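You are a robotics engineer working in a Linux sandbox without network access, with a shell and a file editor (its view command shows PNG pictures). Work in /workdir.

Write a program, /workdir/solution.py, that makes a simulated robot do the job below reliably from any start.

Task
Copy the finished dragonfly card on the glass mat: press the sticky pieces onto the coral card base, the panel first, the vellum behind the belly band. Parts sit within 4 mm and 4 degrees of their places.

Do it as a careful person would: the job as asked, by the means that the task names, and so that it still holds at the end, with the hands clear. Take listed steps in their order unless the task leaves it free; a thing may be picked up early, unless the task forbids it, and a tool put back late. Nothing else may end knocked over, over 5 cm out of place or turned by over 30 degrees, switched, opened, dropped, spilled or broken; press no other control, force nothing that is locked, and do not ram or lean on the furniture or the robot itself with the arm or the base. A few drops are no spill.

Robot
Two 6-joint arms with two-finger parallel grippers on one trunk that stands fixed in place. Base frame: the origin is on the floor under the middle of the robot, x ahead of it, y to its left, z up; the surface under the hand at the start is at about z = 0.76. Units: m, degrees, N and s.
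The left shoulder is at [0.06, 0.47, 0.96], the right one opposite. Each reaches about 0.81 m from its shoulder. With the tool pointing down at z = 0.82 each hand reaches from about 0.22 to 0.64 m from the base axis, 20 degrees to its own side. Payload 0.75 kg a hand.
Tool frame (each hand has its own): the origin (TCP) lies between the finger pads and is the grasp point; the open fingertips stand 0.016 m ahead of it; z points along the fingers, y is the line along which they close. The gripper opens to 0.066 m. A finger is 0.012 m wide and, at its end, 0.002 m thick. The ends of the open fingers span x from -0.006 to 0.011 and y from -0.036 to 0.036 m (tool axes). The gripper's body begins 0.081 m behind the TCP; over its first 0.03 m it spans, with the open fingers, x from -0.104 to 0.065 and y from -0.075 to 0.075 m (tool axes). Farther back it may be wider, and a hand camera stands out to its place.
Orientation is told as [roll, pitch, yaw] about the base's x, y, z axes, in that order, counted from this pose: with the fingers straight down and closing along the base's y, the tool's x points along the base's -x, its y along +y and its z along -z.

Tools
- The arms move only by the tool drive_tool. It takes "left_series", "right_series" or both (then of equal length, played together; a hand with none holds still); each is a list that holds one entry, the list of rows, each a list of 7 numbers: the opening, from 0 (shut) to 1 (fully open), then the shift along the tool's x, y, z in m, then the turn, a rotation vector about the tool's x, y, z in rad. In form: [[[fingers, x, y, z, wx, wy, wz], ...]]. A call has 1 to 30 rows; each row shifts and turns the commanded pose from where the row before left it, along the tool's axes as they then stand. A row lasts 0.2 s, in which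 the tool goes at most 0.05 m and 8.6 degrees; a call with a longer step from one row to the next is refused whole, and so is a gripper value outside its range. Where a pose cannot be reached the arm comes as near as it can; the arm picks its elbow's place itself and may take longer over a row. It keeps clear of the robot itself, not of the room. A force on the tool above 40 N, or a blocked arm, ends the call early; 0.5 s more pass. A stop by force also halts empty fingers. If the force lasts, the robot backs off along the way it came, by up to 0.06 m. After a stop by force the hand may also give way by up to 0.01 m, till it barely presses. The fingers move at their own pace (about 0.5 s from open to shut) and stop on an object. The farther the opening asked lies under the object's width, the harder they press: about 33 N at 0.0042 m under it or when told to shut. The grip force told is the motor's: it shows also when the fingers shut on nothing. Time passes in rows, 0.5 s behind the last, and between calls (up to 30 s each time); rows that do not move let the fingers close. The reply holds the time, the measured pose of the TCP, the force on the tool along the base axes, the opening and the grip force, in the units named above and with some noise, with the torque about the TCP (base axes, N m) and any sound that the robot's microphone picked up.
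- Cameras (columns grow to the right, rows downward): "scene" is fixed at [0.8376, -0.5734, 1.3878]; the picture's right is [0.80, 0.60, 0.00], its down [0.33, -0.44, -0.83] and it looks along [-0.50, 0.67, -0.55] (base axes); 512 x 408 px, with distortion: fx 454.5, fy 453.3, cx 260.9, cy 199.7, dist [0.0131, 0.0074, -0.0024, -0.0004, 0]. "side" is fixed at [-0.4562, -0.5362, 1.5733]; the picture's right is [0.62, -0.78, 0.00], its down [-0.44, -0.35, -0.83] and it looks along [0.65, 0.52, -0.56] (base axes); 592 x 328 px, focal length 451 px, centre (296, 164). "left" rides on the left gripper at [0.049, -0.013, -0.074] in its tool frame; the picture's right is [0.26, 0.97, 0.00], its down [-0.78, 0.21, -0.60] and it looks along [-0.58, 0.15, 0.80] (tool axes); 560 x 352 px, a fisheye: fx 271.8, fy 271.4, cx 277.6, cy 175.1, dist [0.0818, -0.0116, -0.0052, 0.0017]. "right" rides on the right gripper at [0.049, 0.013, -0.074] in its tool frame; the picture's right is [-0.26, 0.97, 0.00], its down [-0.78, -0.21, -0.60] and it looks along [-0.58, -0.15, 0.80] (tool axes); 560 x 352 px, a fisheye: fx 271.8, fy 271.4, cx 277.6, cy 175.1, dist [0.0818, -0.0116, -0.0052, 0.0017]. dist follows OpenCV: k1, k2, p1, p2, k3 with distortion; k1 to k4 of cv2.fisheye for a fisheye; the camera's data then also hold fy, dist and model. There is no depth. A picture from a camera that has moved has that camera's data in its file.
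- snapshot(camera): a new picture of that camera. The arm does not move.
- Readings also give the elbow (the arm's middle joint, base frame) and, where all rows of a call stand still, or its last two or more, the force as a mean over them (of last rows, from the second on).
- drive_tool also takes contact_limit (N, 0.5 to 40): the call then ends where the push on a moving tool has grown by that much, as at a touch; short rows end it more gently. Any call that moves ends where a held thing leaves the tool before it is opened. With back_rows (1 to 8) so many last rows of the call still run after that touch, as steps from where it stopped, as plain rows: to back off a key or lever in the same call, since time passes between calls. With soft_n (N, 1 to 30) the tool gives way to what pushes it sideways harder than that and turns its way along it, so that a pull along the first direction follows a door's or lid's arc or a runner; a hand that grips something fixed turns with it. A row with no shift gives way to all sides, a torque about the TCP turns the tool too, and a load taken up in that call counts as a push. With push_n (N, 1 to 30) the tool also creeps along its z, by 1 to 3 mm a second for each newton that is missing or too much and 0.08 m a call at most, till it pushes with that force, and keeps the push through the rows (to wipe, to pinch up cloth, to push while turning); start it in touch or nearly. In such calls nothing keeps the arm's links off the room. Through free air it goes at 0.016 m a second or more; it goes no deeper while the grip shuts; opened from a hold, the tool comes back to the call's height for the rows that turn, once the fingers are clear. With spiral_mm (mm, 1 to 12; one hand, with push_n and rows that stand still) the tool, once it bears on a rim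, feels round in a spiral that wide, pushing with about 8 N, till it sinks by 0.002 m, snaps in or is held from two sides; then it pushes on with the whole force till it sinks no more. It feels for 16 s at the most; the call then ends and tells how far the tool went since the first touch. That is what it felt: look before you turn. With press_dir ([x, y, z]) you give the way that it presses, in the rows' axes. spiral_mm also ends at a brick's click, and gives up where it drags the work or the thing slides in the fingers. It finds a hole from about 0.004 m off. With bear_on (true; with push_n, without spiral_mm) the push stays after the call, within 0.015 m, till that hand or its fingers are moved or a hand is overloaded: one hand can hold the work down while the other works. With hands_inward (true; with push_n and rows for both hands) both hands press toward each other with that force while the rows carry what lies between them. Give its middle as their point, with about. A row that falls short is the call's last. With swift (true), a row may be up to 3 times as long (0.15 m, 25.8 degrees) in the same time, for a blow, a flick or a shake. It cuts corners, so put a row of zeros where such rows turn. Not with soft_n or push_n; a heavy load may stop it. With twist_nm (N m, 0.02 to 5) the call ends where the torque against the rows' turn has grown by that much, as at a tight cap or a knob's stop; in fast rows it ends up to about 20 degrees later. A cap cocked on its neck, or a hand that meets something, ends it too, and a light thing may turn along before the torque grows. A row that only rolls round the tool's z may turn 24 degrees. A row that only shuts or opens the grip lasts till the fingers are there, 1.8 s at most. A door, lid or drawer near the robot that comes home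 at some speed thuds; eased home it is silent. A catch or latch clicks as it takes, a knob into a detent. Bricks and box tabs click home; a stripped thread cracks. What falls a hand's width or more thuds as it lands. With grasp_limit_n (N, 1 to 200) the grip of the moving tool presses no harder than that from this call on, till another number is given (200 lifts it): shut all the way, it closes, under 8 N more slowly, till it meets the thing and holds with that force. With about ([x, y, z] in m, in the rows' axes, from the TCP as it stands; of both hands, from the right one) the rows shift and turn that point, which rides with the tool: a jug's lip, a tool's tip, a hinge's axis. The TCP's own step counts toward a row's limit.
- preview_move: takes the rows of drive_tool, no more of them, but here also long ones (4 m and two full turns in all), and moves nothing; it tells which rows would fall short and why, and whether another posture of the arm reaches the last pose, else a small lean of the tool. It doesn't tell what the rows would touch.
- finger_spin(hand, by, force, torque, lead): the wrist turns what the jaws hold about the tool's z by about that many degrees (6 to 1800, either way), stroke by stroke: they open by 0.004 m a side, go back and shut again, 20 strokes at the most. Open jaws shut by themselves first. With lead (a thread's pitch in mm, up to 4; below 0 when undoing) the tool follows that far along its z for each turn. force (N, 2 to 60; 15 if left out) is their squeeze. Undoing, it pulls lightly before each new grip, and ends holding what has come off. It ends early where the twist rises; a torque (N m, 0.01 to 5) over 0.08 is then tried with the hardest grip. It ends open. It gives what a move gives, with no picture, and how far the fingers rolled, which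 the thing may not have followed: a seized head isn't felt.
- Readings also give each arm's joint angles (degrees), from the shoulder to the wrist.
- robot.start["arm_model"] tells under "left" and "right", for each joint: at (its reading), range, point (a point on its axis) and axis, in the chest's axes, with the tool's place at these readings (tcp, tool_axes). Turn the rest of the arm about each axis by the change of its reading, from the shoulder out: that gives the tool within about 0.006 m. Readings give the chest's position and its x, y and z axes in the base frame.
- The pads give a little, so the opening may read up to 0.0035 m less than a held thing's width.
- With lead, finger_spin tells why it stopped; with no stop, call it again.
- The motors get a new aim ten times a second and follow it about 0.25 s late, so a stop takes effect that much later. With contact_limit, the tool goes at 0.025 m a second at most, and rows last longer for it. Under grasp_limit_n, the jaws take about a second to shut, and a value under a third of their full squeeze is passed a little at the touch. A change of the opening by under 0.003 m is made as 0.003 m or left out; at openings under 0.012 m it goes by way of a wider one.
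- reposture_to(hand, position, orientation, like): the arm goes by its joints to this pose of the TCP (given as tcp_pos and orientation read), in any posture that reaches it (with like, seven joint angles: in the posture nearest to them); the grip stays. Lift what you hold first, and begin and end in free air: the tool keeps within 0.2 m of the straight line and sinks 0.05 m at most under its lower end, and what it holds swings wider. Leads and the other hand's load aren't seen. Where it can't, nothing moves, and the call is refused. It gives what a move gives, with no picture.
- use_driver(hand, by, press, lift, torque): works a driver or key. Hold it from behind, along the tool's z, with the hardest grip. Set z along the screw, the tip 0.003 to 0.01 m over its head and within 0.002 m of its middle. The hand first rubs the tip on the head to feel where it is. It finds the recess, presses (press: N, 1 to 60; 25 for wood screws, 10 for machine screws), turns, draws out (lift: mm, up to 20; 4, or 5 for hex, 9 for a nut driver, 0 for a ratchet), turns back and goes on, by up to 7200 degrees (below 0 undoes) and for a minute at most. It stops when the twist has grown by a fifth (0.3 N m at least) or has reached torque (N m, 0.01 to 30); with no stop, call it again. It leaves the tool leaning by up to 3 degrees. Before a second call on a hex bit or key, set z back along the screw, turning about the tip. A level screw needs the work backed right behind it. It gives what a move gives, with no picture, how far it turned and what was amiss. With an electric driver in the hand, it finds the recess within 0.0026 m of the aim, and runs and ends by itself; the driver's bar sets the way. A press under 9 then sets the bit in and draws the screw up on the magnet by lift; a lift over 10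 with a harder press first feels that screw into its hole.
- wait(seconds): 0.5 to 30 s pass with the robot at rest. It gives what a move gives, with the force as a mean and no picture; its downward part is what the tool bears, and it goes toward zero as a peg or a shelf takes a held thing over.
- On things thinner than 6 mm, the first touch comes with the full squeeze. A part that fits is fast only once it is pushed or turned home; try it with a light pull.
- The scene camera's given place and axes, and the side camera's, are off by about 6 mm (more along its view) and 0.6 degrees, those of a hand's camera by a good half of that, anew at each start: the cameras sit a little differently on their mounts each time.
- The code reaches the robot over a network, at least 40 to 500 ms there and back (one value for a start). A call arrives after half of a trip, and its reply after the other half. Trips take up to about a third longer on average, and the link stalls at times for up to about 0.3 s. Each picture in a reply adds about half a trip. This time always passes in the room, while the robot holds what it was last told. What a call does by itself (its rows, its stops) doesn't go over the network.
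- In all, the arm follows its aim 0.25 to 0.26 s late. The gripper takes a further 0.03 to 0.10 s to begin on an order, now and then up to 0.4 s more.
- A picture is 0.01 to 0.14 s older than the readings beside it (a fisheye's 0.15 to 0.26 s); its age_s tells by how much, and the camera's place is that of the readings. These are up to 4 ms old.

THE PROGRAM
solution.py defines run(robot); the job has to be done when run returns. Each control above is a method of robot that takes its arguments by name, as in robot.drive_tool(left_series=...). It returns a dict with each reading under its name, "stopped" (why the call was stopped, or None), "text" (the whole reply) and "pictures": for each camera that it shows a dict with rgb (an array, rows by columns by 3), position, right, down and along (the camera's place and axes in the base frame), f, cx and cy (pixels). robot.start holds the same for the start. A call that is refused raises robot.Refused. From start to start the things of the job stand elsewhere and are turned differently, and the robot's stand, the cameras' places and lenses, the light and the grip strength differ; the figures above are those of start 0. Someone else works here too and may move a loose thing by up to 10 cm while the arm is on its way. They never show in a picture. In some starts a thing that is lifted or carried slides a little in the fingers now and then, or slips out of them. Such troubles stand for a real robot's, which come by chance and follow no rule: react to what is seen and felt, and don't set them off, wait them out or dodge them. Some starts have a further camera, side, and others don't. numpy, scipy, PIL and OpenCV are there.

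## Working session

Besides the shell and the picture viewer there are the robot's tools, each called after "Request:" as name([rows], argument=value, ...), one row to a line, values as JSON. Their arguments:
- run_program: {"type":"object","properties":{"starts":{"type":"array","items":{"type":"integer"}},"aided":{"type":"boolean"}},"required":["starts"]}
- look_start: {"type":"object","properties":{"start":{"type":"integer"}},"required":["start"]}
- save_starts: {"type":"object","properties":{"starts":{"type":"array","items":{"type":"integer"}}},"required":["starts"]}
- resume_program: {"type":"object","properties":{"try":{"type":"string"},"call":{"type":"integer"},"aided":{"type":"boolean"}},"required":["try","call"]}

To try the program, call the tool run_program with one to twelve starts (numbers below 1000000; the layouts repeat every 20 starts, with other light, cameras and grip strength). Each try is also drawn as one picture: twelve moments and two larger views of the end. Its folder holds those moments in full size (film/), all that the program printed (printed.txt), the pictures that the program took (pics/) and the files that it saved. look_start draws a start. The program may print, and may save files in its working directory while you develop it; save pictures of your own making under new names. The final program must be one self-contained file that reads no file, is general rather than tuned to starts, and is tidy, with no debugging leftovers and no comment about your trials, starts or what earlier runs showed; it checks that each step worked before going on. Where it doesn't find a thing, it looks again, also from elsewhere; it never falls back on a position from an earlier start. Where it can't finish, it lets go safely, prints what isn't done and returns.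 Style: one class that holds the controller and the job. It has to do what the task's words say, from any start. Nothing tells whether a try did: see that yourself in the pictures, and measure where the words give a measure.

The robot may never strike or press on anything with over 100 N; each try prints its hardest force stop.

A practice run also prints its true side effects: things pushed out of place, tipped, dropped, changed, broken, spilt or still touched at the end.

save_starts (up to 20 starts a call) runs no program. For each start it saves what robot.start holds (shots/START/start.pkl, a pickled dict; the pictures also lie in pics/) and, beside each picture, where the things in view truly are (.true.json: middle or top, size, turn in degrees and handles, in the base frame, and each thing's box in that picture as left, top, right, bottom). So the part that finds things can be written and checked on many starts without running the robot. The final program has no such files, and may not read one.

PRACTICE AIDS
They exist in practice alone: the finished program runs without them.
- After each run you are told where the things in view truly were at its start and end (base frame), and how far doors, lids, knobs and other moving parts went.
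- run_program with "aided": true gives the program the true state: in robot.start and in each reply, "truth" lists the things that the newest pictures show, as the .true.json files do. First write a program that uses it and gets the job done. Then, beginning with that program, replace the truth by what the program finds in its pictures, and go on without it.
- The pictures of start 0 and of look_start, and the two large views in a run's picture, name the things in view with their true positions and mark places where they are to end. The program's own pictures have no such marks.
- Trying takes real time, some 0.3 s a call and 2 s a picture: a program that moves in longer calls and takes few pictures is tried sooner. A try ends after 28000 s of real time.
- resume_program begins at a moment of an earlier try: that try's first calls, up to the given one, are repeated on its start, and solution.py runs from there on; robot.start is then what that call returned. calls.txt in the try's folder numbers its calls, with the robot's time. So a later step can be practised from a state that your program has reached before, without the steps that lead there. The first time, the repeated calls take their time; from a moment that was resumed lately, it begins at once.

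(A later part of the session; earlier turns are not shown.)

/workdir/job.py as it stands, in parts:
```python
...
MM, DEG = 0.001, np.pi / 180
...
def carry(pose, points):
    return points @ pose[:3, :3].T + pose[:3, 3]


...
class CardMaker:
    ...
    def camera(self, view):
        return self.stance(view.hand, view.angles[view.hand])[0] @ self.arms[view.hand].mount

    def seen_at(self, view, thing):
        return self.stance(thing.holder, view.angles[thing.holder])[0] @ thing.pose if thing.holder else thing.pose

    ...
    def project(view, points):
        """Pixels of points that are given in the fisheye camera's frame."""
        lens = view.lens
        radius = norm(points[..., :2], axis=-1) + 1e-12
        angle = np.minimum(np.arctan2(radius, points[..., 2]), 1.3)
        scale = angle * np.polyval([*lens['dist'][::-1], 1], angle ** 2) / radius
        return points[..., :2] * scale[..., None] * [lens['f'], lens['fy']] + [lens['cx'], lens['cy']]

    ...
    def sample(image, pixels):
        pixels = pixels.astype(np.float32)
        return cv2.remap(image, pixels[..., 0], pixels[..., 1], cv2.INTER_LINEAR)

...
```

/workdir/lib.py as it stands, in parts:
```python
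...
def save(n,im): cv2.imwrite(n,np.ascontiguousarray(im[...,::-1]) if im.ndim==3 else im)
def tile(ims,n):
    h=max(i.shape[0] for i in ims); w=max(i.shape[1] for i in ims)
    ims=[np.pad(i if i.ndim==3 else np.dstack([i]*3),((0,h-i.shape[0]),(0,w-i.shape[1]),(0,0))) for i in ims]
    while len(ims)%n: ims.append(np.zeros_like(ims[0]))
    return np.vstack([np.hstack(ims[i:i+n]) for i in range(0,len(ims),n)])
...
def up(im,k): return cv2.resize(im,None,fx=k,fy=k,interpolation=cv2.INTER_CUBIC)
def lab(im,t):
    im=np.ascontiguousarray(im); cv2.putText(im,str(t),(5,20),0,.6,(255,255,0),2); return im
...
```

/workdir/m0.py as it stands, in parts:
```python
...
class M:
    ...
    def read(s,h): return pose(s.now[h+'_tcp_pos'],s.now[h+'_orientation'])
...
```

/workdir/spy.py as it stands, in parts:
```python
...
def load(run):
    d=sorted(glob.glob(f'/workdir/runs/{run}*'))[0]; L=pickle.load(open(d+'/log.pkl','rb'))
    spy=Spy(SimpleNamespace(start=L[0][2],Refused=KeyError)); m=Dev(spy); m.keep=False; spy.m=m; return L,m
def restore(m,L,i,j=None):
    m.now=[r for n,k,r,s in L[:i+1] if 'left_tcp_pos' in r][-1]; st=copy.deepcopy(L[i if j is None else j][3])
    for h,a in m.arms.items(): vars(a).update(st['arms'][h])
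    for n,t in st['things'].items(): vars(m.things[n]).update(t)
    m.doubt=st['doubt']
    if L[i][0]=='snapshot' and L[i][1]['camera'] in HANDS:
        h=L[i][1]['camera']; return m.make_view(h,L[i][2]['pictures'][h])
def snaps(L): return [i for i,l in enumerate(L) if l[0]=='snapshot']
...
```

```bash
cd /workdir; sed -n 674,692p job.py; for s in 0 1 8 18; do echo "=== $s"; grep -v "grip\|alight" runs/042_start$s/notes.txt | cut -c1-200 | head -40; done
```

```text
                or self.discover(view, name, thing.pose, (0.03, 0.03), 40 * DEG, spread(2, 1.5, 2, 3)))

    def look_at(self, name):
        """Look at a topper from close by, and at the card too if it lies there."""
        thing = self.things[name]
        self.cross('right', shift(z=35 * MM) @ levelled(thing.pose) @ turn(z=step_of(thing.grip)[5] / 2) @ leaning('right'))
        self.open_wide('right')
        view = self.snap('right')
        if self.over_card(name) and not self.see_card(view):
            on_card = inv(self.where('card')) @ thing.pose
            self.find_card()
            self.put(name, self.where('card') @ on_card, spread(2, 1, 1, 2))
            raise InterruptedError('the card was not where it had been')
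        return self.see(view, name)

    def look_at_seat(self, name):
        self.put(name, self.where('board') @ self.things[name].seat, spread(1.5, 0.3, 0.1, 1.5))
        return self.look_at(name)

=== 0
2 survey right card t=4
4   fit r card ok 1.00 [381.1 96.4 778.0 -0.0 0.0 -88.7] d [5.6 5.1 0.0 -0.0 0.0 1.3] T[0.385, 0.1, 0.777] -90.0 t0
6   fit r fingers ok 1.00 [380.6 96.4 819.9 -179.7 -30.0 91.4] d [0.6 -0.3 -0.3 0.1 0.1 -0.1] 
6 survey right card t=11
8   fit r card ok 1.00 [383.9 96.3 778.0 0.0 -0.0 -89.8] d [-1.5 1.9 -0.0 0.0 -0.0 0.2] T[0.385, 0.1, 0.777] -90.0 t0
8 attach panel t=15
8 pick_panel t=15
8 survey left panel card t=15
10   fit l panel ok 0.98 [371.8 288.3 800.0 0.0 0.0 -92.7] d [2.0 -2.1 -0.0 0.0 0.0 -0.0] T[0.377, 0.284, 0.799] -90.0 t0
12   fit l fingers ok 0.98 [372.2 287.0 846.1 -179.6 -30.2 -93.3] d [-0.4 -0.7 0.5 0.2 -0.0 0.1] 
12 survey left panel card t=23
14   fit l panel ok 0.90 [376.1 287.7 799.9 0.0 0.0 -91.6] d [0.7 2.1 -0.1 0.0 0.0 1.1] T[0.377, 0.284, 0.799] -90.0 t0
16   fit l panel ok 1.00 [379.8 279.6 799.9 0.0 0.0 -90.4] d [7.9 3.9 -0.0 -0.0 0.0 1.2] T[0.377, 0.284, 0.799] -90.0 t0
16   fit l card ok 1.00 [385.5 96.3 777.9 0.0 -0.0 -90.3] d [-0.0 1.6 -0.0 0.0 -0.0 -0.4] T[0.385, 0.1, 0.777] -90.0 t0
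19   fit l panel ok 1.00 [378.9 279.7 800.0 -0.0 0.0 -90.4] d [-0.6 -0.3 0.0 -0.0 -0.0 -0.1] T[0.377, 0.284, 0.799] -90.0 t0
22   fit l panel ok 0.98 [379.5 279.5 800.0 -0.0 0.0 -90.5] d [0.2 0.6 0.0 -0.0 0.0 -0.1] T[0.377, 0.284, 0.799] -90.0 t0
29 lay_panel t=68
31   fit r card ok 1.00 [386.4 97.2 777.9 -0.0 0.0 -90.0] d [-0.5 1.1 -0.0 -0.0 0.0 0.4] T[0.385, 0.1, 0.777] -90.0 t0
34   fit r panel ok 0.55 [382.8 84.3 819.0 0.2 31.7 -91.7] d [2.5 -1.8 1.1 1.2 -0.4 -1.4] T[0.383, 0.089, 0.819] -90.0 t32
34   fit r card ok 0.89 [386.3 97.0 777.9 -0.0 0.0 -90.1] d [0.1 0.1 -0.0 -0.0 0.0 0.0] T[0.385, 0.1, 0.777] -90.0 t0
38   fit r panel ok 0.76 [387.5 87.3 816.8 -0.2 32.3 -89.0] d [-0.5 1.2 -0.4 -0.6 0.3 0.9] T[0.386, 0.091, 0.817] -88.0 t32
38   fit r card ok 1.00 [386.5 97.1 777.9 -0.0 0.0 -90.0] d [-0.1 0.1 0.0 0.0 0.0 0.0] T[0.385, 0.1, 0.777] -90.0 t0
50   fit r panel ok 0.93 [388.3 96.8 784.7 -0.5 5.3 -89.0] d [-0.0 1.8 0.5 -0.6 1.3 1.0] T[0.387, 0.1, 0.784] -89.0 t5
50   fit r card ok 0.94 [386.4 96.2 777.9 0.0 -0.0 -89.9] d [0.4 0.2 -0.0 0.0 -0.0 0.0] T[0.385, 0.1, 0.777] -90.0 t0
50  in_place panel False [-0.7 1.8 4.8 -0.6 5.4 0.9]
54 lay_panel t=123
56   fit r card ok 1.00 [386.4 96.5 777.9 0.0 -0.0 -89.8] d [-0.3 0.0 0.0 -0.0 0.0 0.0] T[0.385, 0.1, 0.777] -90.0 t0
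59   fit r panel ok 0.62 [386.0 83.8 819.5 0.1 32.9 -90.3] d [2.5 -1.1 -0.3 0.3 1.1 -0.5] T[0.385, 0.089, 0.821] -89.0 t32
59   fit r card ok 1.00 [386.2 96.2 777.9 0.0 -0.0 -89.9] d [0.4 -0.1 -0.0 -0.0 -0.0 -0.1] T[0.385, 0.1, 0.777] -90.0 t0
61   fit r panel ok 0.68 [386.2 84.9 817.3 0.2 32.2 -90.3] d [0.2 -0.5 0.1 0.3 0.1 -0.3] T[0.386, 0.091, 0.819] -89.0 t31
61   fit r card ok 1.00 [386.2 96.2 777.9 0.0 -0.0 -89.9] d [-0.1 -0.0 0.0 0.0 -0.0 -0.0] T[0.385, 0.1, 0.777] -90.0 t0
69   fit r panel ok 0.88 [386.1 95.6 784.1 0.1 3.9 -89.7] d [0.3 -0.1 0.8 0.0 0.7 0.2] T[0.384, 0.101, 0.783] -90.0 t5
69   fit r card FAIL 0.23 [386.6 94.8 777.9 0.0 -0.0 -89.8] d [0.5 0.1 -0.0 0.0 -0.0 0.0] T[0.385, 0.1, 0.777] -90.0 t0
69 RECOVER the card was not where it had been
71 pick_panel t=156
72 survey left panel card t=157
75   fit l panel FAIL 0.43 [432.1 277.1 800.0 -0.0 0.0 -90.5] d [2.6 8.0 0.0 -0.0 0.0 -3.2] T[0.356, 0.336, 0.913] -78.0 t90
77   fit l panel FAIL 0.48 [357.2 308.9 800.0 -0.0 -0.0 -91.5] d [-1.6 1.2 -0.0 -0.0 -0.0 -1.5] T[0.356, 0.435, 0.911] -87.0 t90
79   fit l panel FAIL 0.31 [360.6 285.2 800.0 0.0 -0.0 -90.9] d [2.2 -3.3 0.0 0.0 -0.0 1.7] T[0.356, 0.235, 0.913] -87.0 t90
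81   fit l panel FAIL 0.26 [392.4 286.9 800.0 -0.0 0.0 -90.7] d [-7.7 2.1 0.0 -0.0 0.0 2.0] T[0.417, 0.367, 0.912] -86.0 t90
=== 1
2 survey right card t=3
4   fit r card ok 0.98 [384.6 99.7 778.0 -0.0 -0.0 -90.8] d [-7.7 0.6 0.0 -0.0 -0.0 -0.8] T[0.385, 0.1, 0.777] -90.0 t0
6   fit r fingers ok 1.00 [383.3 98.1 820.2 -179.6 -29.7 89.0] d [0.9 0.0 -1.1 0.0 0.1 0.0] 
6 survey right card t=9
8   fit r card ok 0.99 [384.8 102.6 778.0 -0.0 0.0 -89.8] d [-0.6 2.8 0.0 -0.0 0.0 2.7] T[0.385, 0.1, 0.777] -90.0 t0
8 attach panel t=12
8 pick_panel t=12
8 survey left panel card t=12
10   fit l panel ok 0.98 [391.7 289.9 800.0 0.0 -0.0 -78.8] d [-6.4 -5.2 -0.0 0.0 -0.0 0.4] T[0.385, 0.287, 0.799] -83.0 t0
12   fit l fingers ok 0.96 [391.3 291.2 844.3 -179.8 -29.9 -79.0] d [-0.0 -1.1 0.0 0.3 -0.0 0.5] 
12 survey left panel card t=18
14   fit l panel ok 0.96 [387.7 290.4 800.0 0.0 0.0 -78.5] d [1.4 -0.6 -0.0 0.0 0.0 0.8] T[0.385, 0.287, 0.799] -83.0 t0
16   fit l panel ok 1.00 [379.1 293.6 800.0 0.0 0.0 -81.5] d [-4.8 -7.8 -0.0 0.0 0.0 -3.0] T[0.385, 0.287, 0.799] -83.0 t0
16   fit l card ok 0.98 [381.5 104.3 778.0 -0.0 -0.0 -88.8] d [-1.7 -3.4 -0.0 0.0 -0.0 1.0] T[0.385, 0.1, 0.777] -90.0 t0
19   fit l panel ok 1.00 [376.7 292.3 800.0 -0.0 -0.0 -81.8] d [-1.2 -1.0 0.0 -0.0 -0.0 0.0] T[0.385, 0.287, 0.799] -83.0 t0
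22   fit l panel ok 0.98 [377.3 292.3 800.0 -0.0 -0.0 -81.9] d [0.1 0.7 0.0 -0.0 -0.0 -0.1] T[0.385, 0.287, 0.799] -83.0 t0
31 lay_panel t=58
33   fit r card ok 1.00 [380.6 105.5 778.0 0.0 0.0 -88.9] d [-0.2 0.0 0.0 0.0 0.0 -0.0] T[0.385, 0.1, 0.777] -90.0 t0
36   fit r panel ok 0.73 [380.9 89.7 820.7 -0.1 31.9 -89.7] d [3.1 -1.0 0.9 0.2 -0.2 -0.7] T[0.385, 0.086, 0.821] -91.0 t32
36   fit r card FAIL 0.17 [380.8 105.6 778.0 0.0 0.0 -89.0] d [0.1 0.1 -0.0 -0.0 0.0 0.0] T[0.385, 0.1, 0.777] -90.0 t0
36 RECOVER the card was not where it had been
38 lay_panel t=71
40   fit r card FAIL 0.09 [380.8 105.6 778.0 0.0 0.0 -88.9] d [0.1 0.2 -0.0 0.0 0.0 0.0] T[0.385, 0.1, 0.777] -90.0 t0
42 survey right card t=79
44   fit r card ok 1.00 [380.9 105.3 778.0 -0.0 0.0 -89.1] d [0.3 0.9 0.0 -0.0 0.0 0.9] T[0.385, 0.1, 0.777] -90.0 t0
44 lay_panel t=81
46   fit r card ok 1.00 [380.5 105.3 778.0 -0.0 0.0 -88.9] d [-0.0 -0.4 -0.0 -0.0 0.0 0.2] T[0.385, 0.1, 0.777] -90.0 t0
49   fit r panel ok 0.83 [383.6 97.0 819.3 2.1 32.3 -84.4] d [-0.3 2.4 0.0 -0.1 0.3 3.8] T[0.39, 0.092, 0.819] -85.0 t32
49   fit r card ok 0.94 [378.9 106.4 778.0 -0.0 0.0 -88.9] d [-0.6 -0.4 0.0 -0.0 -0.0 -0.0] T[0.385, 0.1, 0.777] -90.0 t0
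51   fit r panel ok 0.80 [379.9 95.9 817.5 0.3 32.0 -88.7] d [-0.3 0.2 -0.1 0.1 -0.0 0.1] T[0.386, 0.091, 0.818] -89.0 t32
51   fit r card ok 1.00 [379.0 106.5 778.0 -0.0 0.0 -88.9] d [-0.1 0.1 -0.0 -0.0 -0.0 0.0] T[0.385, 0.1, 0.777] -90.0 t0
59   fit r panel ok 0.82 [380.9 105.7 784.7 0.1 4.2 -85.4] d [0.5 1.9 0.7 -0.2 0.5 3.5] T[0.387, 0.1, 0.783] -86.0 t4
59   fit r card ok 0.90 [378.4 105.6 778.0 -0.0 0.0 -88.8] d [0.4 -0.1 -0.0 -0.0 0.0 -0.0] T[0.385, 0.1, 0.777] -90.0 t0
59  in_place panel False [-0.1 2.6 4.7 -0.1 4.2 3.5]
63 lay_panel t=117
65   fit r card ok 0.94 [378.5 105.5 778.0 -0.0 0.0 -88.8] d [0.1 0.1 -0.0 -0.0 0.0 0.0] T[0.385, 0.1, 0.777] -90.0 t0
68   fit r panel ok 0.78 [378.0 94.6 819.8 0.7 32.0 -90.1] d [1.1 -1.5 -0.5 1.1 0.1 -1.1] T[0.385, 0.09, 0.821] -91.0 t32
68   fit r card ok 1.00 [378.3 105.6 778.0 -0.0 0.0 -88.8] d [-0.1 -0.1 0.0 0.0 -0.0 -0.0] T[0.385, 0.1, 0.777] -90.0 t0
72   fit r panel ok 0.83 [378.3 94.9 818.0 0.1 32.0 -89.1] d [-0.2 -0.2 -0.0 0.2 0.0 -0.1] T[0.385, 0.091, 0.819] -90.0 t32
72   fit r card ok 1.00 [378.2 105.6 778.0 -0.0 0.0 -88.8] d [-0.1 -0.1 0.0 -0.0 -0.0 -0.0] T[0.385, 0.1, 0.777] -90.0 t0
=== 8
2 survey right card t=4
4   fit r card ok 1.00 [387.5 -49.5 778.0 0.0 -0.0 -92.3] d [-2.5 -0.7 0.0 0.0 -0.0 0.2] T[0.385, -0.05, 0.777] -90.0 t0
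6   fit r fingers ok 1.00 [387.9 -49.3 820.6 -179.9 -29.9 87.9] d [0.8 0.1 -0.2 -0.1 0.1 -0.2] 
6 survey right card t=9
8   fit r card ok 1.00 [386.4 -47.9 778.0 0.0 -0.0 -92.3] d [-1.2 0.4 -0.0 0.0 -0.0 0.2] T[0.385, -0.05, 0.777] -90.0 t0
8 attach panel t=12
8 pick_panel t=12
8 survey left panel card t=12
10   fit l panel ok 0.96 [390.1 152.7 800.0 -0.0 -0.0 -96.6] d [-11.1 5.1 0.0 -0.0 -0.0 -1.2] T[0.387, 0.156, 0.799] -96.0 t0
12   fit l fingers ok 0.96 [390.0 152.5 844.0 179.9 -30.1 -96.2] d [-0.1 -0.3 1.4 0.1 0.2 -0.4] 
12 survey left panel card t=18
14   fit l panel ok 1.00 [388.3 159.7 800.0 0.0 0.0 -97.5] d [-1.3 -1.9 -0.0 0.0 0.0 0.6] T[0.387, 0.156, 0.799] -96.0 t0
16   fit l panel ok 1.00 [388.9 159.1 800.0 0.0 0.0 -96.2] d [0.5 0.7 -0.0 -0.0 0.0 1.3] T[0.387, 0.156, 0.799] -96.0 t0
16   fit l card ok 1.00 [382.2 -48.3 778.0 0.0 -0.0 -90.3] d [0.6 -4.2 -0.0 0.0 -0.0 2.1] T[0.385, -0.05, 0.777] -90.0 t0
19   fit l panel ok 1.00 [386.7 157.3 800.0 -0.0 -0.0 -96.7] d [-0.2 0.6 0.0 -0.0 -0.0 -0.2] T[0.387, 0.156, 0.799] -96.0 t0
22   fit l panel ok 1.00 [387.6 156.7 800.0 -0.0 0.0 -96.8] d [0.5 1.0 0.0 0.0 0.0 -0.1] T[0.387, 0.156, 0.799] -96.0 t0
29 lay_panel t=53
31   fit r card ok 1.00 [383.1 -48.8 778.0 0.0 0.0 -90.3] d [0.2 0.3 0.0 -0.0 0.0 0.2] T[0.385, -0.05, 0.777] -90.0 t0
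34   fit r panel ok 0.77 [382.0 -61.6 823.0 0.3 32.5 -90.7] d [1.8 -0.9 1.0 0.4 0.7 -0.2] T[0.385, -0.061, 0.824] -89.0 t32
34   fit r card ok 1.00 [382.9 -49.4 777.9 -0.0 0.0 -90.4] d [0.4 -0.1 -0.0 0.0 -0.0 -0.0] T[0.385, -0.05, 0.777] -90.0 t0
37   fit r panel ok 0.82 [383.5 -59.7 817.5 0.1 31.7 -89.8] d [-0.0 0.5 0.0 -0.2 -0.2 0.4] T[0.386, -0.059, 0.818] -89.0 t31
37   fit r card ok 1.00 [383.0 -49.4 777.9 0.0 0.0 -90.4] d [-0.0 0.0 -0.0 0.0 0.0 -0.0] T[0.385, -0.05, 0.777] -90.0 t0
44   fit r panel ok 0.71 [383.0 -50.3 785.5 0.2 5.2 -90.5] d [0.5 0.1 1.0 0.2 1.0 -0.1] T[0.384, -0.05, 0.784] -90.0 t5
44   fit r card ok 1.00 [383.6 -50.0 777.9 -0.0 -0.0 -90.3] d [0.5 0.1 -0.0 0.0 -0.0 0.0] T[0.385, -0.05, 0.777] -90.0 t0
44  in_place panel True [0.1 -0.6 5.6 0.2 5.2 -0.3]
56   bear 2 [-0.9 -0.7 -3.0 -0.2 -0.0 0.2] z 0.7 None
59 park left t=112
66   fit r card ok 0.98 [382.2 -49.7 777.9 0.0 -0.0 -90.5] d [-0.4 -1.4 -0.0 0.0 0.0 -0.2] T[0.385, -0.05, 0.777] -90.0 t0
66   fit r panel FAIL 0.52 [385.3 -50.3 780.0 0.1 -0.1 -90.7] d [0.2 1.7 0.0 0.1 -0.1 -0.4] T[0.384, -0.051, 0.779] -90.0 t0
66   fit r panel ok 0.76 [378.4 -50.8 782.0 2.5 -1.7 -91.9] d [-1.2 -1.2 2.1 2.5 -1.6 1.0] T[0.384, -0.051, 0.779] -90.0 t0
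66 press panel t=127
78   bear 8 [-0.7 -1.7 -3.6 -0.7 -0.6 1.0] z 2.0 [1.0, 3.85, 16.97]
89   bear 8 [-1.5 -2.9 -5.8 -1.2 -0.4 0.9] z 2.0 [2.41, 4.38, 16.01]
91 RECOVER the fingertips did not bear on the panel
96   fit r card ok 1.00 [382.4 -50.3 777.9 0.0 -0.0 -90.6] d [0.2 -0.1 0.0 0.0 -0.0 -0.0] T[0.385, -0.05, 0.777] -90.0 t0
96   fit r panel ok 0.77 [378.2 -50.9 782.1 2.6 -1.9 -92.0] d [0.2 -0.3 0.2 0.1 -0.3 -0.0] T[0.384, -0.051, 0.779] -90.0 t0
96 press panel t=182
105   bear 8 [-0.3 -1.8 -3.1 -0.8 -0.5 0.8] z 2.1 [0.22, 2.34, 16.56]
116   bear 8 [-0.5 -2.2 -3.4 -1.2 -0.7 1.1] z 2.0 [-1.9, 1.67, 16.77]
118 RECOVER the fingertips did not bear on the panel
=== 18
2 survey right card t=4
4   fit r card ok 0.99 [385.0 -6.6 778.0 -0.0 -0.0 -88.8] d [-1.4 7.0 0.0 -0.0 -0.0 1.2] T[0.385, 0.0, 0.777] -90.0 t0
6   fit r fingers ok 0.98 [383.9 -5.8 819.5 -179.9 -29.9 91.6] d [0.2 0.0 -0.2 -0.0 -0.0 -0.1] 
6 survey right card t=9
8   fit r card ok 1.00 [385.9 -3.8 778.0 -0.0 0.0 -88.7] d [0.8 -0.2 0.0 -0.0 0.0 -1.2] T[0.385, 0.0, 0.777] -90.0 t0
8 attach panel t=13
8 pick_panel t=13
8 survey left panel card t=13
10   fit l panel ok 0.97 [369.3 233.9 800.0 0.0 0.0 -100.3] d [3.6 -6.1 0.0 0.0 0.0 0.5] T[0.371, 0.234, 0.799] -102.0 t0
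12   fit l fingers ok 1.00 [369.2 233.9 846.8 -179.4 -29.9 -100.7] d [-0.5 -0.4 0.0 0.1 -0.1 0.2] 
12 survey left panel card t=18
14   fit l panel ok 0.98 [370.5 232.5 800.0 0.0 -0.0 -101.1] d [1.9 -3.2 -0.0 0.0 -0.0 -0.4] T[0.371, 0.234, 0.799] -102.0 t0
16   fit l panel ok 1.00 [367.7 235.8 799.9 0.0 0.0 -101.8] d [-2.7 -3.4 -0.0 -0.0 0.0 -0.7] T[0.371, 0.234, 0.799] -102.0 t0
16   fit l card ok 1.00 [383.8 1.6 778.0 -0.0 -0.0 -89.4] d [-5.4 -2.0 -0.0 -0.0 -0.0 -0.7] T[0.385, 0.0, 0.777] -90.0 t0
19   fit l panel ok 1.00 [366.8 235.9 800.0 0.0 -0.0 -101.8] d [-1.0 -0.8 0.0 -0.0 0.0 -0.0] T[0.371, 0.234, 0.799] -102.0 t0
22   fit l panel ok 1.00 [366.7 236.1 800.0 0.0 0.0 -101.8] d [-0.2 -0.1 -0.0 0.0 0.0 0.0] T[0.371, 0.234, 0.799] -102.0 t0
31 lay_panel t=61
33   fit r card ok 1.00 [383.2 2.9 778.0 -0.0 0.0 -89.4] d [0.0 0.3 -0.0 -0.0 0.0 0.1] T[0.385, 0.0, 0.777] -90.0 t0
36   fit r panel FAIL 0.54 [384.9 -11.4 824.5 1.1 31.8 -90.4] d [1.9 -0.9 2.8 1.3 0.0 -1.2] T[0.387, -0.013, 0.824] -90.0 t31
36   fit r panel FAIL 0.57 [385.0 -12.2 825.0 1.6 32.0 -90.5] d [-1.7 -0.7 3.6 1.9 0.3 -1.3] T[0.387, -0.013, 0.824] -90.0 t31
36 RECOVER the panel was not seen over the card
38 lay_panel t=75
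40   fit r card ok 1.00 [383.2 2.7 778.0 -0.0 0.0 -89.4] d [0.1 0.0 -0.0 -0.0 0.0 0.0] T[0.385, 0.0, 0.777] -90.0 t0
43   fit r panel ok 0.56 [382.9 -9.5 819.7 0.5 31.8 -90.4] d [1.6 -0.7 2.1 0.9 -0.3 -1.0] T[0.385, -0.012, 0.82] -91.0 t32
43   fit r card ok 1.00 [383.1 2.5 778.0 -0.0 0.0 -89.4] d [0.1 0.0 -0.0 0.0 -0.0 0.0] T[0.385, 0.0, 0.777] -90.0 t0
50   fit r panel ok 0.59 [382.7 -8.3 816.8 0.4 32.0 -89.5] d [0.3 -0.5 0.3 0.4 -0.1 -0.1] T[0.385, -0.01, 0.817] -90.0 t32
50   fit r card ok 1.00 [383.0 2.4 778.0 -0.0 0.0 -89.4] d [0.0 0.0 -0.0 0.0 0.0 -0.0] T[0.385, 0.0, 0.777] -90.0 t0
58   fit r panel ok 0.68 [382.6 1.4 785.5 0.5 4.5 -90.1] d [0.6 -0.5 0.9 0.5 0.2 -0.7] T[0.383, 0.0, 0.783] -91.0 t4
58   fit r card ok 1.00 [383.8 1.7 778.0 -0.0 -0.0 -89.4] d [0.4 0.1 -0.0 0.0 -0.0 0.0] T[0.385, 0.0, 0.777] -90.0 t0
58  in_place panel True [0.2 -1.3 5.6 0.5 4.6 -0.8]
69   bear 2 [-1.5 -2.0 -4.2 -0.5 0.1 0.2] z 0.1 None
72 park left t=142
79   fit r card ok 0.99 [382.7 2.6 777.9 -0.0 -0.0 -89.5] d [-0.9 -1.1 -0.0 0.0 -0.0 -0.2] T[0.385, 0.0, 0.777] -90.0 t0
79   fit r panel FAIL 0.19 [384.9 1.9 779.8 0.1 0.1 -90.5] d [-0.2 1.1 -0.2 0.1 0.1 -1.1] T[0.384, 0.0, 0.779] -91.0 t0
79   fit r panel ok 0.86 [380.9 2.1 780.4 0.8 -0.4 -90.9] d [-0.3 -0.9 0.4 0.9 -0.4 1.2] T[0.384, 0.0, 0.779] -91.0 t0
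79 press panel t=158
85   bear 8 [-0.5 -0.6 -0.9 -0.6 -0.9 0.9] z 2.5 [4.46, 5.79, 18.52]
94   bear 8 [0.5 -0.5 -0.4 -0.6 -1.0 0.8] z 2.3 [2.62, 3.8, 20.48]
107   bear 8 [-0.4 -1.6 -1.3 -0.5 -0.6 0.8] z 2.3 [-0.55, 1.19, 18.79]
113   fit r card ok 1.00 [383.2 2.4 777.9 -0.0 -0.0 -89.5] d [0.1 0.1 0.0 -0.0 -0.0 0.0] T[0.385, -0.001, 0.777] -90.0 t0
```

View /workdir/start0/pics/000_scene.png

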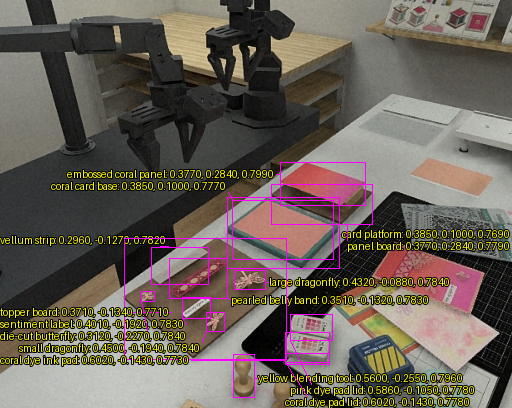

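```bash
cd /workdir; cat > t40.py <<'E'
exec(open('job.py').read()); exec(open('spy.py').read())
import lib
ims=[]
for run,idx in (('042_start0',(34,69)),('042_start18',(36,58,79)),('042_start8',(66,))):
    L,m=load(run)
    for i in idx: ims.append(lib.lab(lib.up(L[i][2]['pictures']['right']['rgb'],1.3),f'{run} {i}'))
lib.save('v/a.png',lib.tile(ims,2))
E
python t40.py
```

```text
(no output)
```

View /workdir/v/a.png

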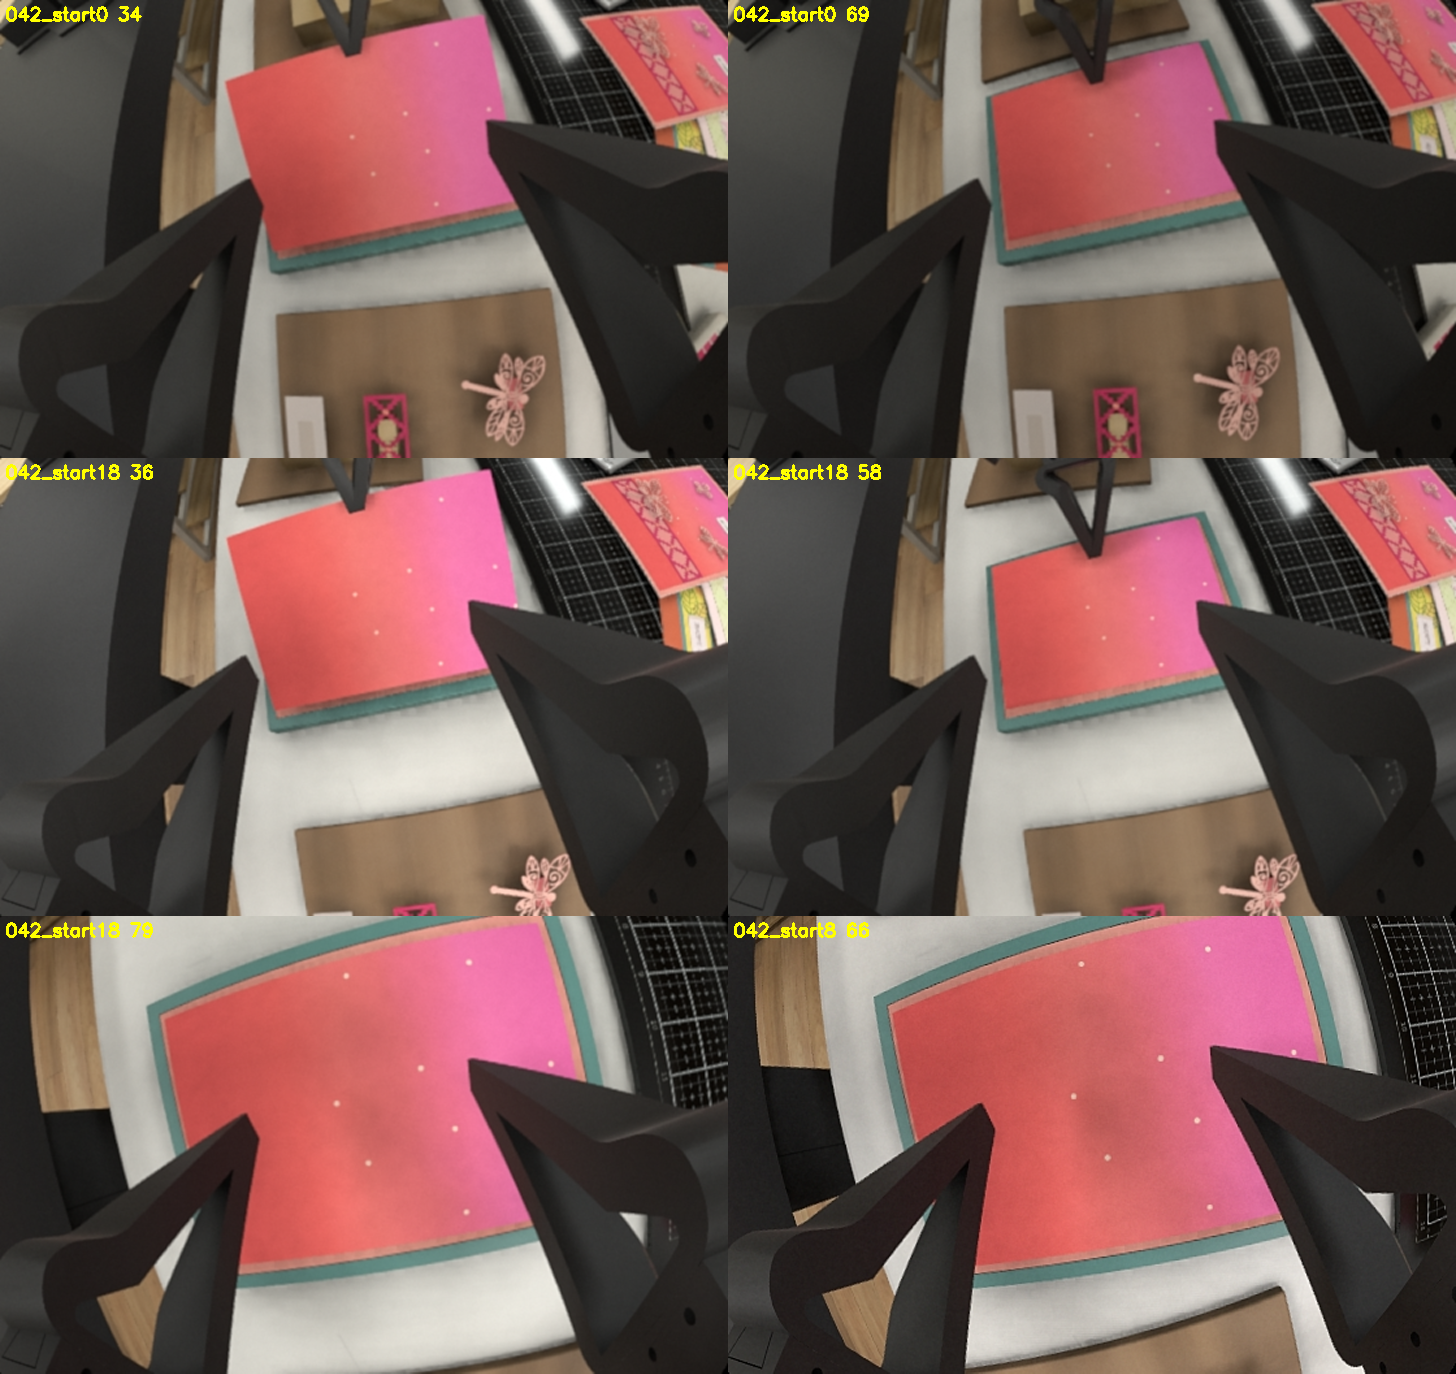

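```bash
cd /workdir; cat e34.py; cat > t41.py <<'E'
exec(open('job.py').read()); exec(open('spy.py').read())
import lib
allp=[]
for run in ('042_start0','042_start1','042_start18','042_start8','037_start7','037_start0'):
    L,m=load(run)
    for i in snaps(L):
        if L[i][1]['camera']!='left' or i<14 or i>24: continue
        v=restore(m,L,i,i+1); p=m.things['panel']
        xs,ys=np.meshgrid(np.arange(-61.5,61.6,.25),np.arange(-86.5,86.6,.25))
        g=np.stack([xs,ys,0*xs],-1)*MM
        px=m.project(v,carry(inv(m.camera(v))@m.seen_at(v,p),g))
        im=cv2.remap(v.rgb,px[...,0].astype('f4'),px[...,1].astype('f4'),cv2.INTER_CUBIC); cl=m.sample(v.clear,px)
        G=cv2.GaussianBlur(im[...,1],(0,0),3); D=(G-cv2.GaussianBlur(im[...,1],(0,0),10))*cv2.erode(cl,np.ones((31,31)))
        D[:20]=D[-20:]=0; D[:,:20]=D[:,-20:]=0
        pk=(D==cv2.dilate(D,np.ones((31,31))))&(D>12)
        P=np.c_[xs[pk],ys[pk]]; print(run,i,len(P),' '.join('(%.1f,%.1f)'%tuple(q) for q in P)); allp+=list(P)
        if run=='042_start8' and i==16: lib.save('v/a.png',np.uint8(np.clip(im[::-1],0,255)))
allp=np.array(allp); done=np.zeros(len(allp),bool)
for q in allp:
    k=(norm(allp-q,axis=1)<2.5)&~done
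    if k.sum()>3: print(k.sum(),np.median(allp[k],0),allp[k].mean(0),allp[k].std(0)); done|=k
E
python t41.py
```

```text
def counter():
    n=int(open('/workdir/counter').read()); open('/workdir/counter','w').write(str(n+1)); return n
def run(robot):
    spy=Spy(robot); m=Dev(spy); spy.m=m; h='right'; n='vellum'; k=(0,.35,.6)[counter()%3]
    def tv():
        v=spy.truth[TN['vellum']]; b=spy.truth[TN['card']]; return f"{fmt((np.array(v['centre'])-b['centre']+[.044,0,0])*1e3,0)} {v['yaw']} t{v['tilt']} {v['foot_top_z']}"
    try:
        m.things[n].place=shift(0,-.044,.0005)
        m.reposture('left', level(0.38, 0.3, LOOKOUT + 0.03) @ leaning('left')); m.reposture('right', level(0.39, -0.03, LOOKOUT) @ leaning('right'))
        m.find_card(); m.find_board(); m.find_topper(n); m.pick(n); print('K',k,tv())
        m.line(h,m.raised(n,m.release_pose(n),75*MM,k),12*MM); m.see_card(m.snap(h)); G=m.release_pose(n)
        def rep(s): print(s,fmt(gap(G,m.stance(h)[0])[:3]/MM),m.now['right_gripper_width'],tv())
        m.line(h,m.raised(n,G,56*MM,k),6*MM); m.settle(h,m.raised(n,G,56*MM,k)); rep('top')
        for z in (30,2):
            m.line(h,m.raised(n,G,z*MM,k),3*MM); rep(z)
        m.let_go(n); rep('off'); m.look_at(n); m.in_place(n,2); print(spy.notes[-1])
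    except InterruptedError as e: print(e,tv())
    finally: spy.dump()
042_start0 14 8 (-2.2,-12.5) (24.2,-4.8) (-53.0,2.2) (-8.8,23.5) (52.0,30.8) (17.2,32.0) (-47.5,52.5) (-0.8,76.2)
042_start0 16 7 (-2.5,-12.8) (23.8,-5.2) (-53.5,2.0) (-9.0,23.0) (52.0,30.5) (17.0,31.8) (-47.8,51.8)
042_start0 19 8 (-2.5,-12.2) (23.8,-4.8) (-53.2,2.5) (-9.2,23.8) (51.8,31.2) (16.8,32.2) (-48.0,52.5) (-1.2,76.2)
042_start0 22 5 (-2.2,-13.0) (24.2,-5.2) (-53.0,2.0) (17.2,31.5) (-47.8,51.8)
042_start1 14 7 (-2.5,-12.8) (24.0,-5.0) (-53.5,2.2) (-9.2,23.2) (52.2,30.8) (17.2,32.0) (-48.0,52.2)
042_start1 16 8 (-2.5,-12.8) (23.8,-5.2) (-53.5,2.2) (-9.5,23.2) (52.2,30.5) (17.0,31.8) (-48.0,52.0) (-1.2,76.0)
042_start1 19 8 (-2.5,-12.8) (24.0,-5.0) (-53.2,2.2) (-9.2,23.5) (52.2,30.8) (17.0,32.0) (-48.0,52.2) (-1.5,76.0)
042_start1 22 6 (-2.2,-12.8) (24.0,-5.2) (-53.2,2.2) (52.0,30.2) (16.8,31.5) (-47.8,52.0)
042_start18 14 8 (-2.5,-12.5) (23.8,-5.0) (-53.5,2.2) (-9.2,23.2) (52.0,30.8) (17.0,32.0) (-48.0,52.0) (-1.2,76.0)
042_start18 16 7 (-2.5,-13.0) (23.8,-5.2) (-53.5,2.2) (-9.2,23.2) (52.0,30.5) (17.0,31.8) (-48.0,51.8)
042_start18 19 8 (-2.5,-12.5) (24.2,-4.8) (-53.2,2.2) (-9.0,23.5) (52.8,31.2) (17.2,32.2) (-47.8,52.2) (-1.0,76.5)
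042_start18 22 6 (-2.5,-13.2) (23.8,-5.5) (-53.2,1.8) (51.2,30.0) (16.8,31.5) (-47.8,52.0)
042_start8 14 7 (-2.5,-12.5) (23.8,-5.0) (-53.2,2.2) (-9.2,23.5) (51.8,30.8) (17.0,32.0) (-47.8,52.0)
042_start8 16 8 (-2.5,-12.5) (23.8,-5.0) (-53.5,2.5) (-9.5,23.2) (52.0,30.8) (16.8,32.0) (-48.0,52.0) (-1.2,74.8)
042_start8 19 8 (-2.2,-12.8) (24.0,-5.0) (-53.5,2.0) (-9.0,23.2) (51.8,30.8) (17.0,32.0) (-48.0,51.8) (-1.5,76.0)
042_start8 22 5 (-2.0,-13.2) (24.2,-5.5) (-53.2,1.5) (52.2,30.2) (-47.8,51.5)
037_start7 14 7 (-2.2,-12.2) (24.0,-4.8) (-53.2,2.8) (-9.0,23.8) (52.2,31.0) (17.2,32.2) (-0.8,76.5)
037_start7 16 7 (-2.5,-12.8) (23.8,-5.2) (-53.5,2.0) (-9.5,23.0) (52.0,30.5) (16.8,31.8) (-48.0,51.8)
037_start7 19 8 (-2.0,-12.5) (24.2,-4.8) (-53.2,2.5) (-8.8,23.8) (53.0,31.2) (17.2,32.2) (-47.8,52.5) (-0.8,76.5)
037_start7 22 6 (-2.5,-12.8) (23.8,-5.2) (-53.2,2.2) (51.8,30.5) (16.5,31.5) (-47.8,52.2)
037_start0 14 8 (-2.0,-12.5) (24.0,-4.8) (-53.2,2.2) (-8.8,23.5) (52.0,31.0) (17.2,32.0) (-47.5,52.5) (-0.8,76.2)
037_start0 16 7 (-2.5,-13.0) (23.8,-5.2) (-53.2,1.8) (-9.2,23.0) (52.0,30.5) (17.0,31.5) (-47.8,51.8)
037_start0 19 8 (-2.5,-12.2) (23.8,-4.8) (-53.2,2.5) (-9.2,23.8) (51.8,31.0) (16.8,32.2) (-47.8,52.5) (-1.5,76.2)
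037_start0 22 5 (-2.2,-13.0) (24.0,-5.2) (-53.2,2.0) (17.2,31.8) (-47.8,51.8)
24 [ -2.5  -12.75] [ -2.38 -12.7 ] [0.18 0.28]
24 [23.88 -5.  ] [23.93 -5.06] [0.2  0.24]
24 [-53.25   2.25] [-53.31   2.19] [0.15 0.27]
18 [-9.25 23.38] [-9.15 23.39] [0.24 0.25]
22 [52.   30.75] [52.05 30.7 ] [0.35 0.33]
23 [17. 32.] [17.   31.89] [0.22 0.26]
23 [-47.75  52.  ] [-47.83  52.05] [0.16 0.3 ]
12 [-1.25 76.25] [-1.12 76.1 ] [0.3  0.45]
```

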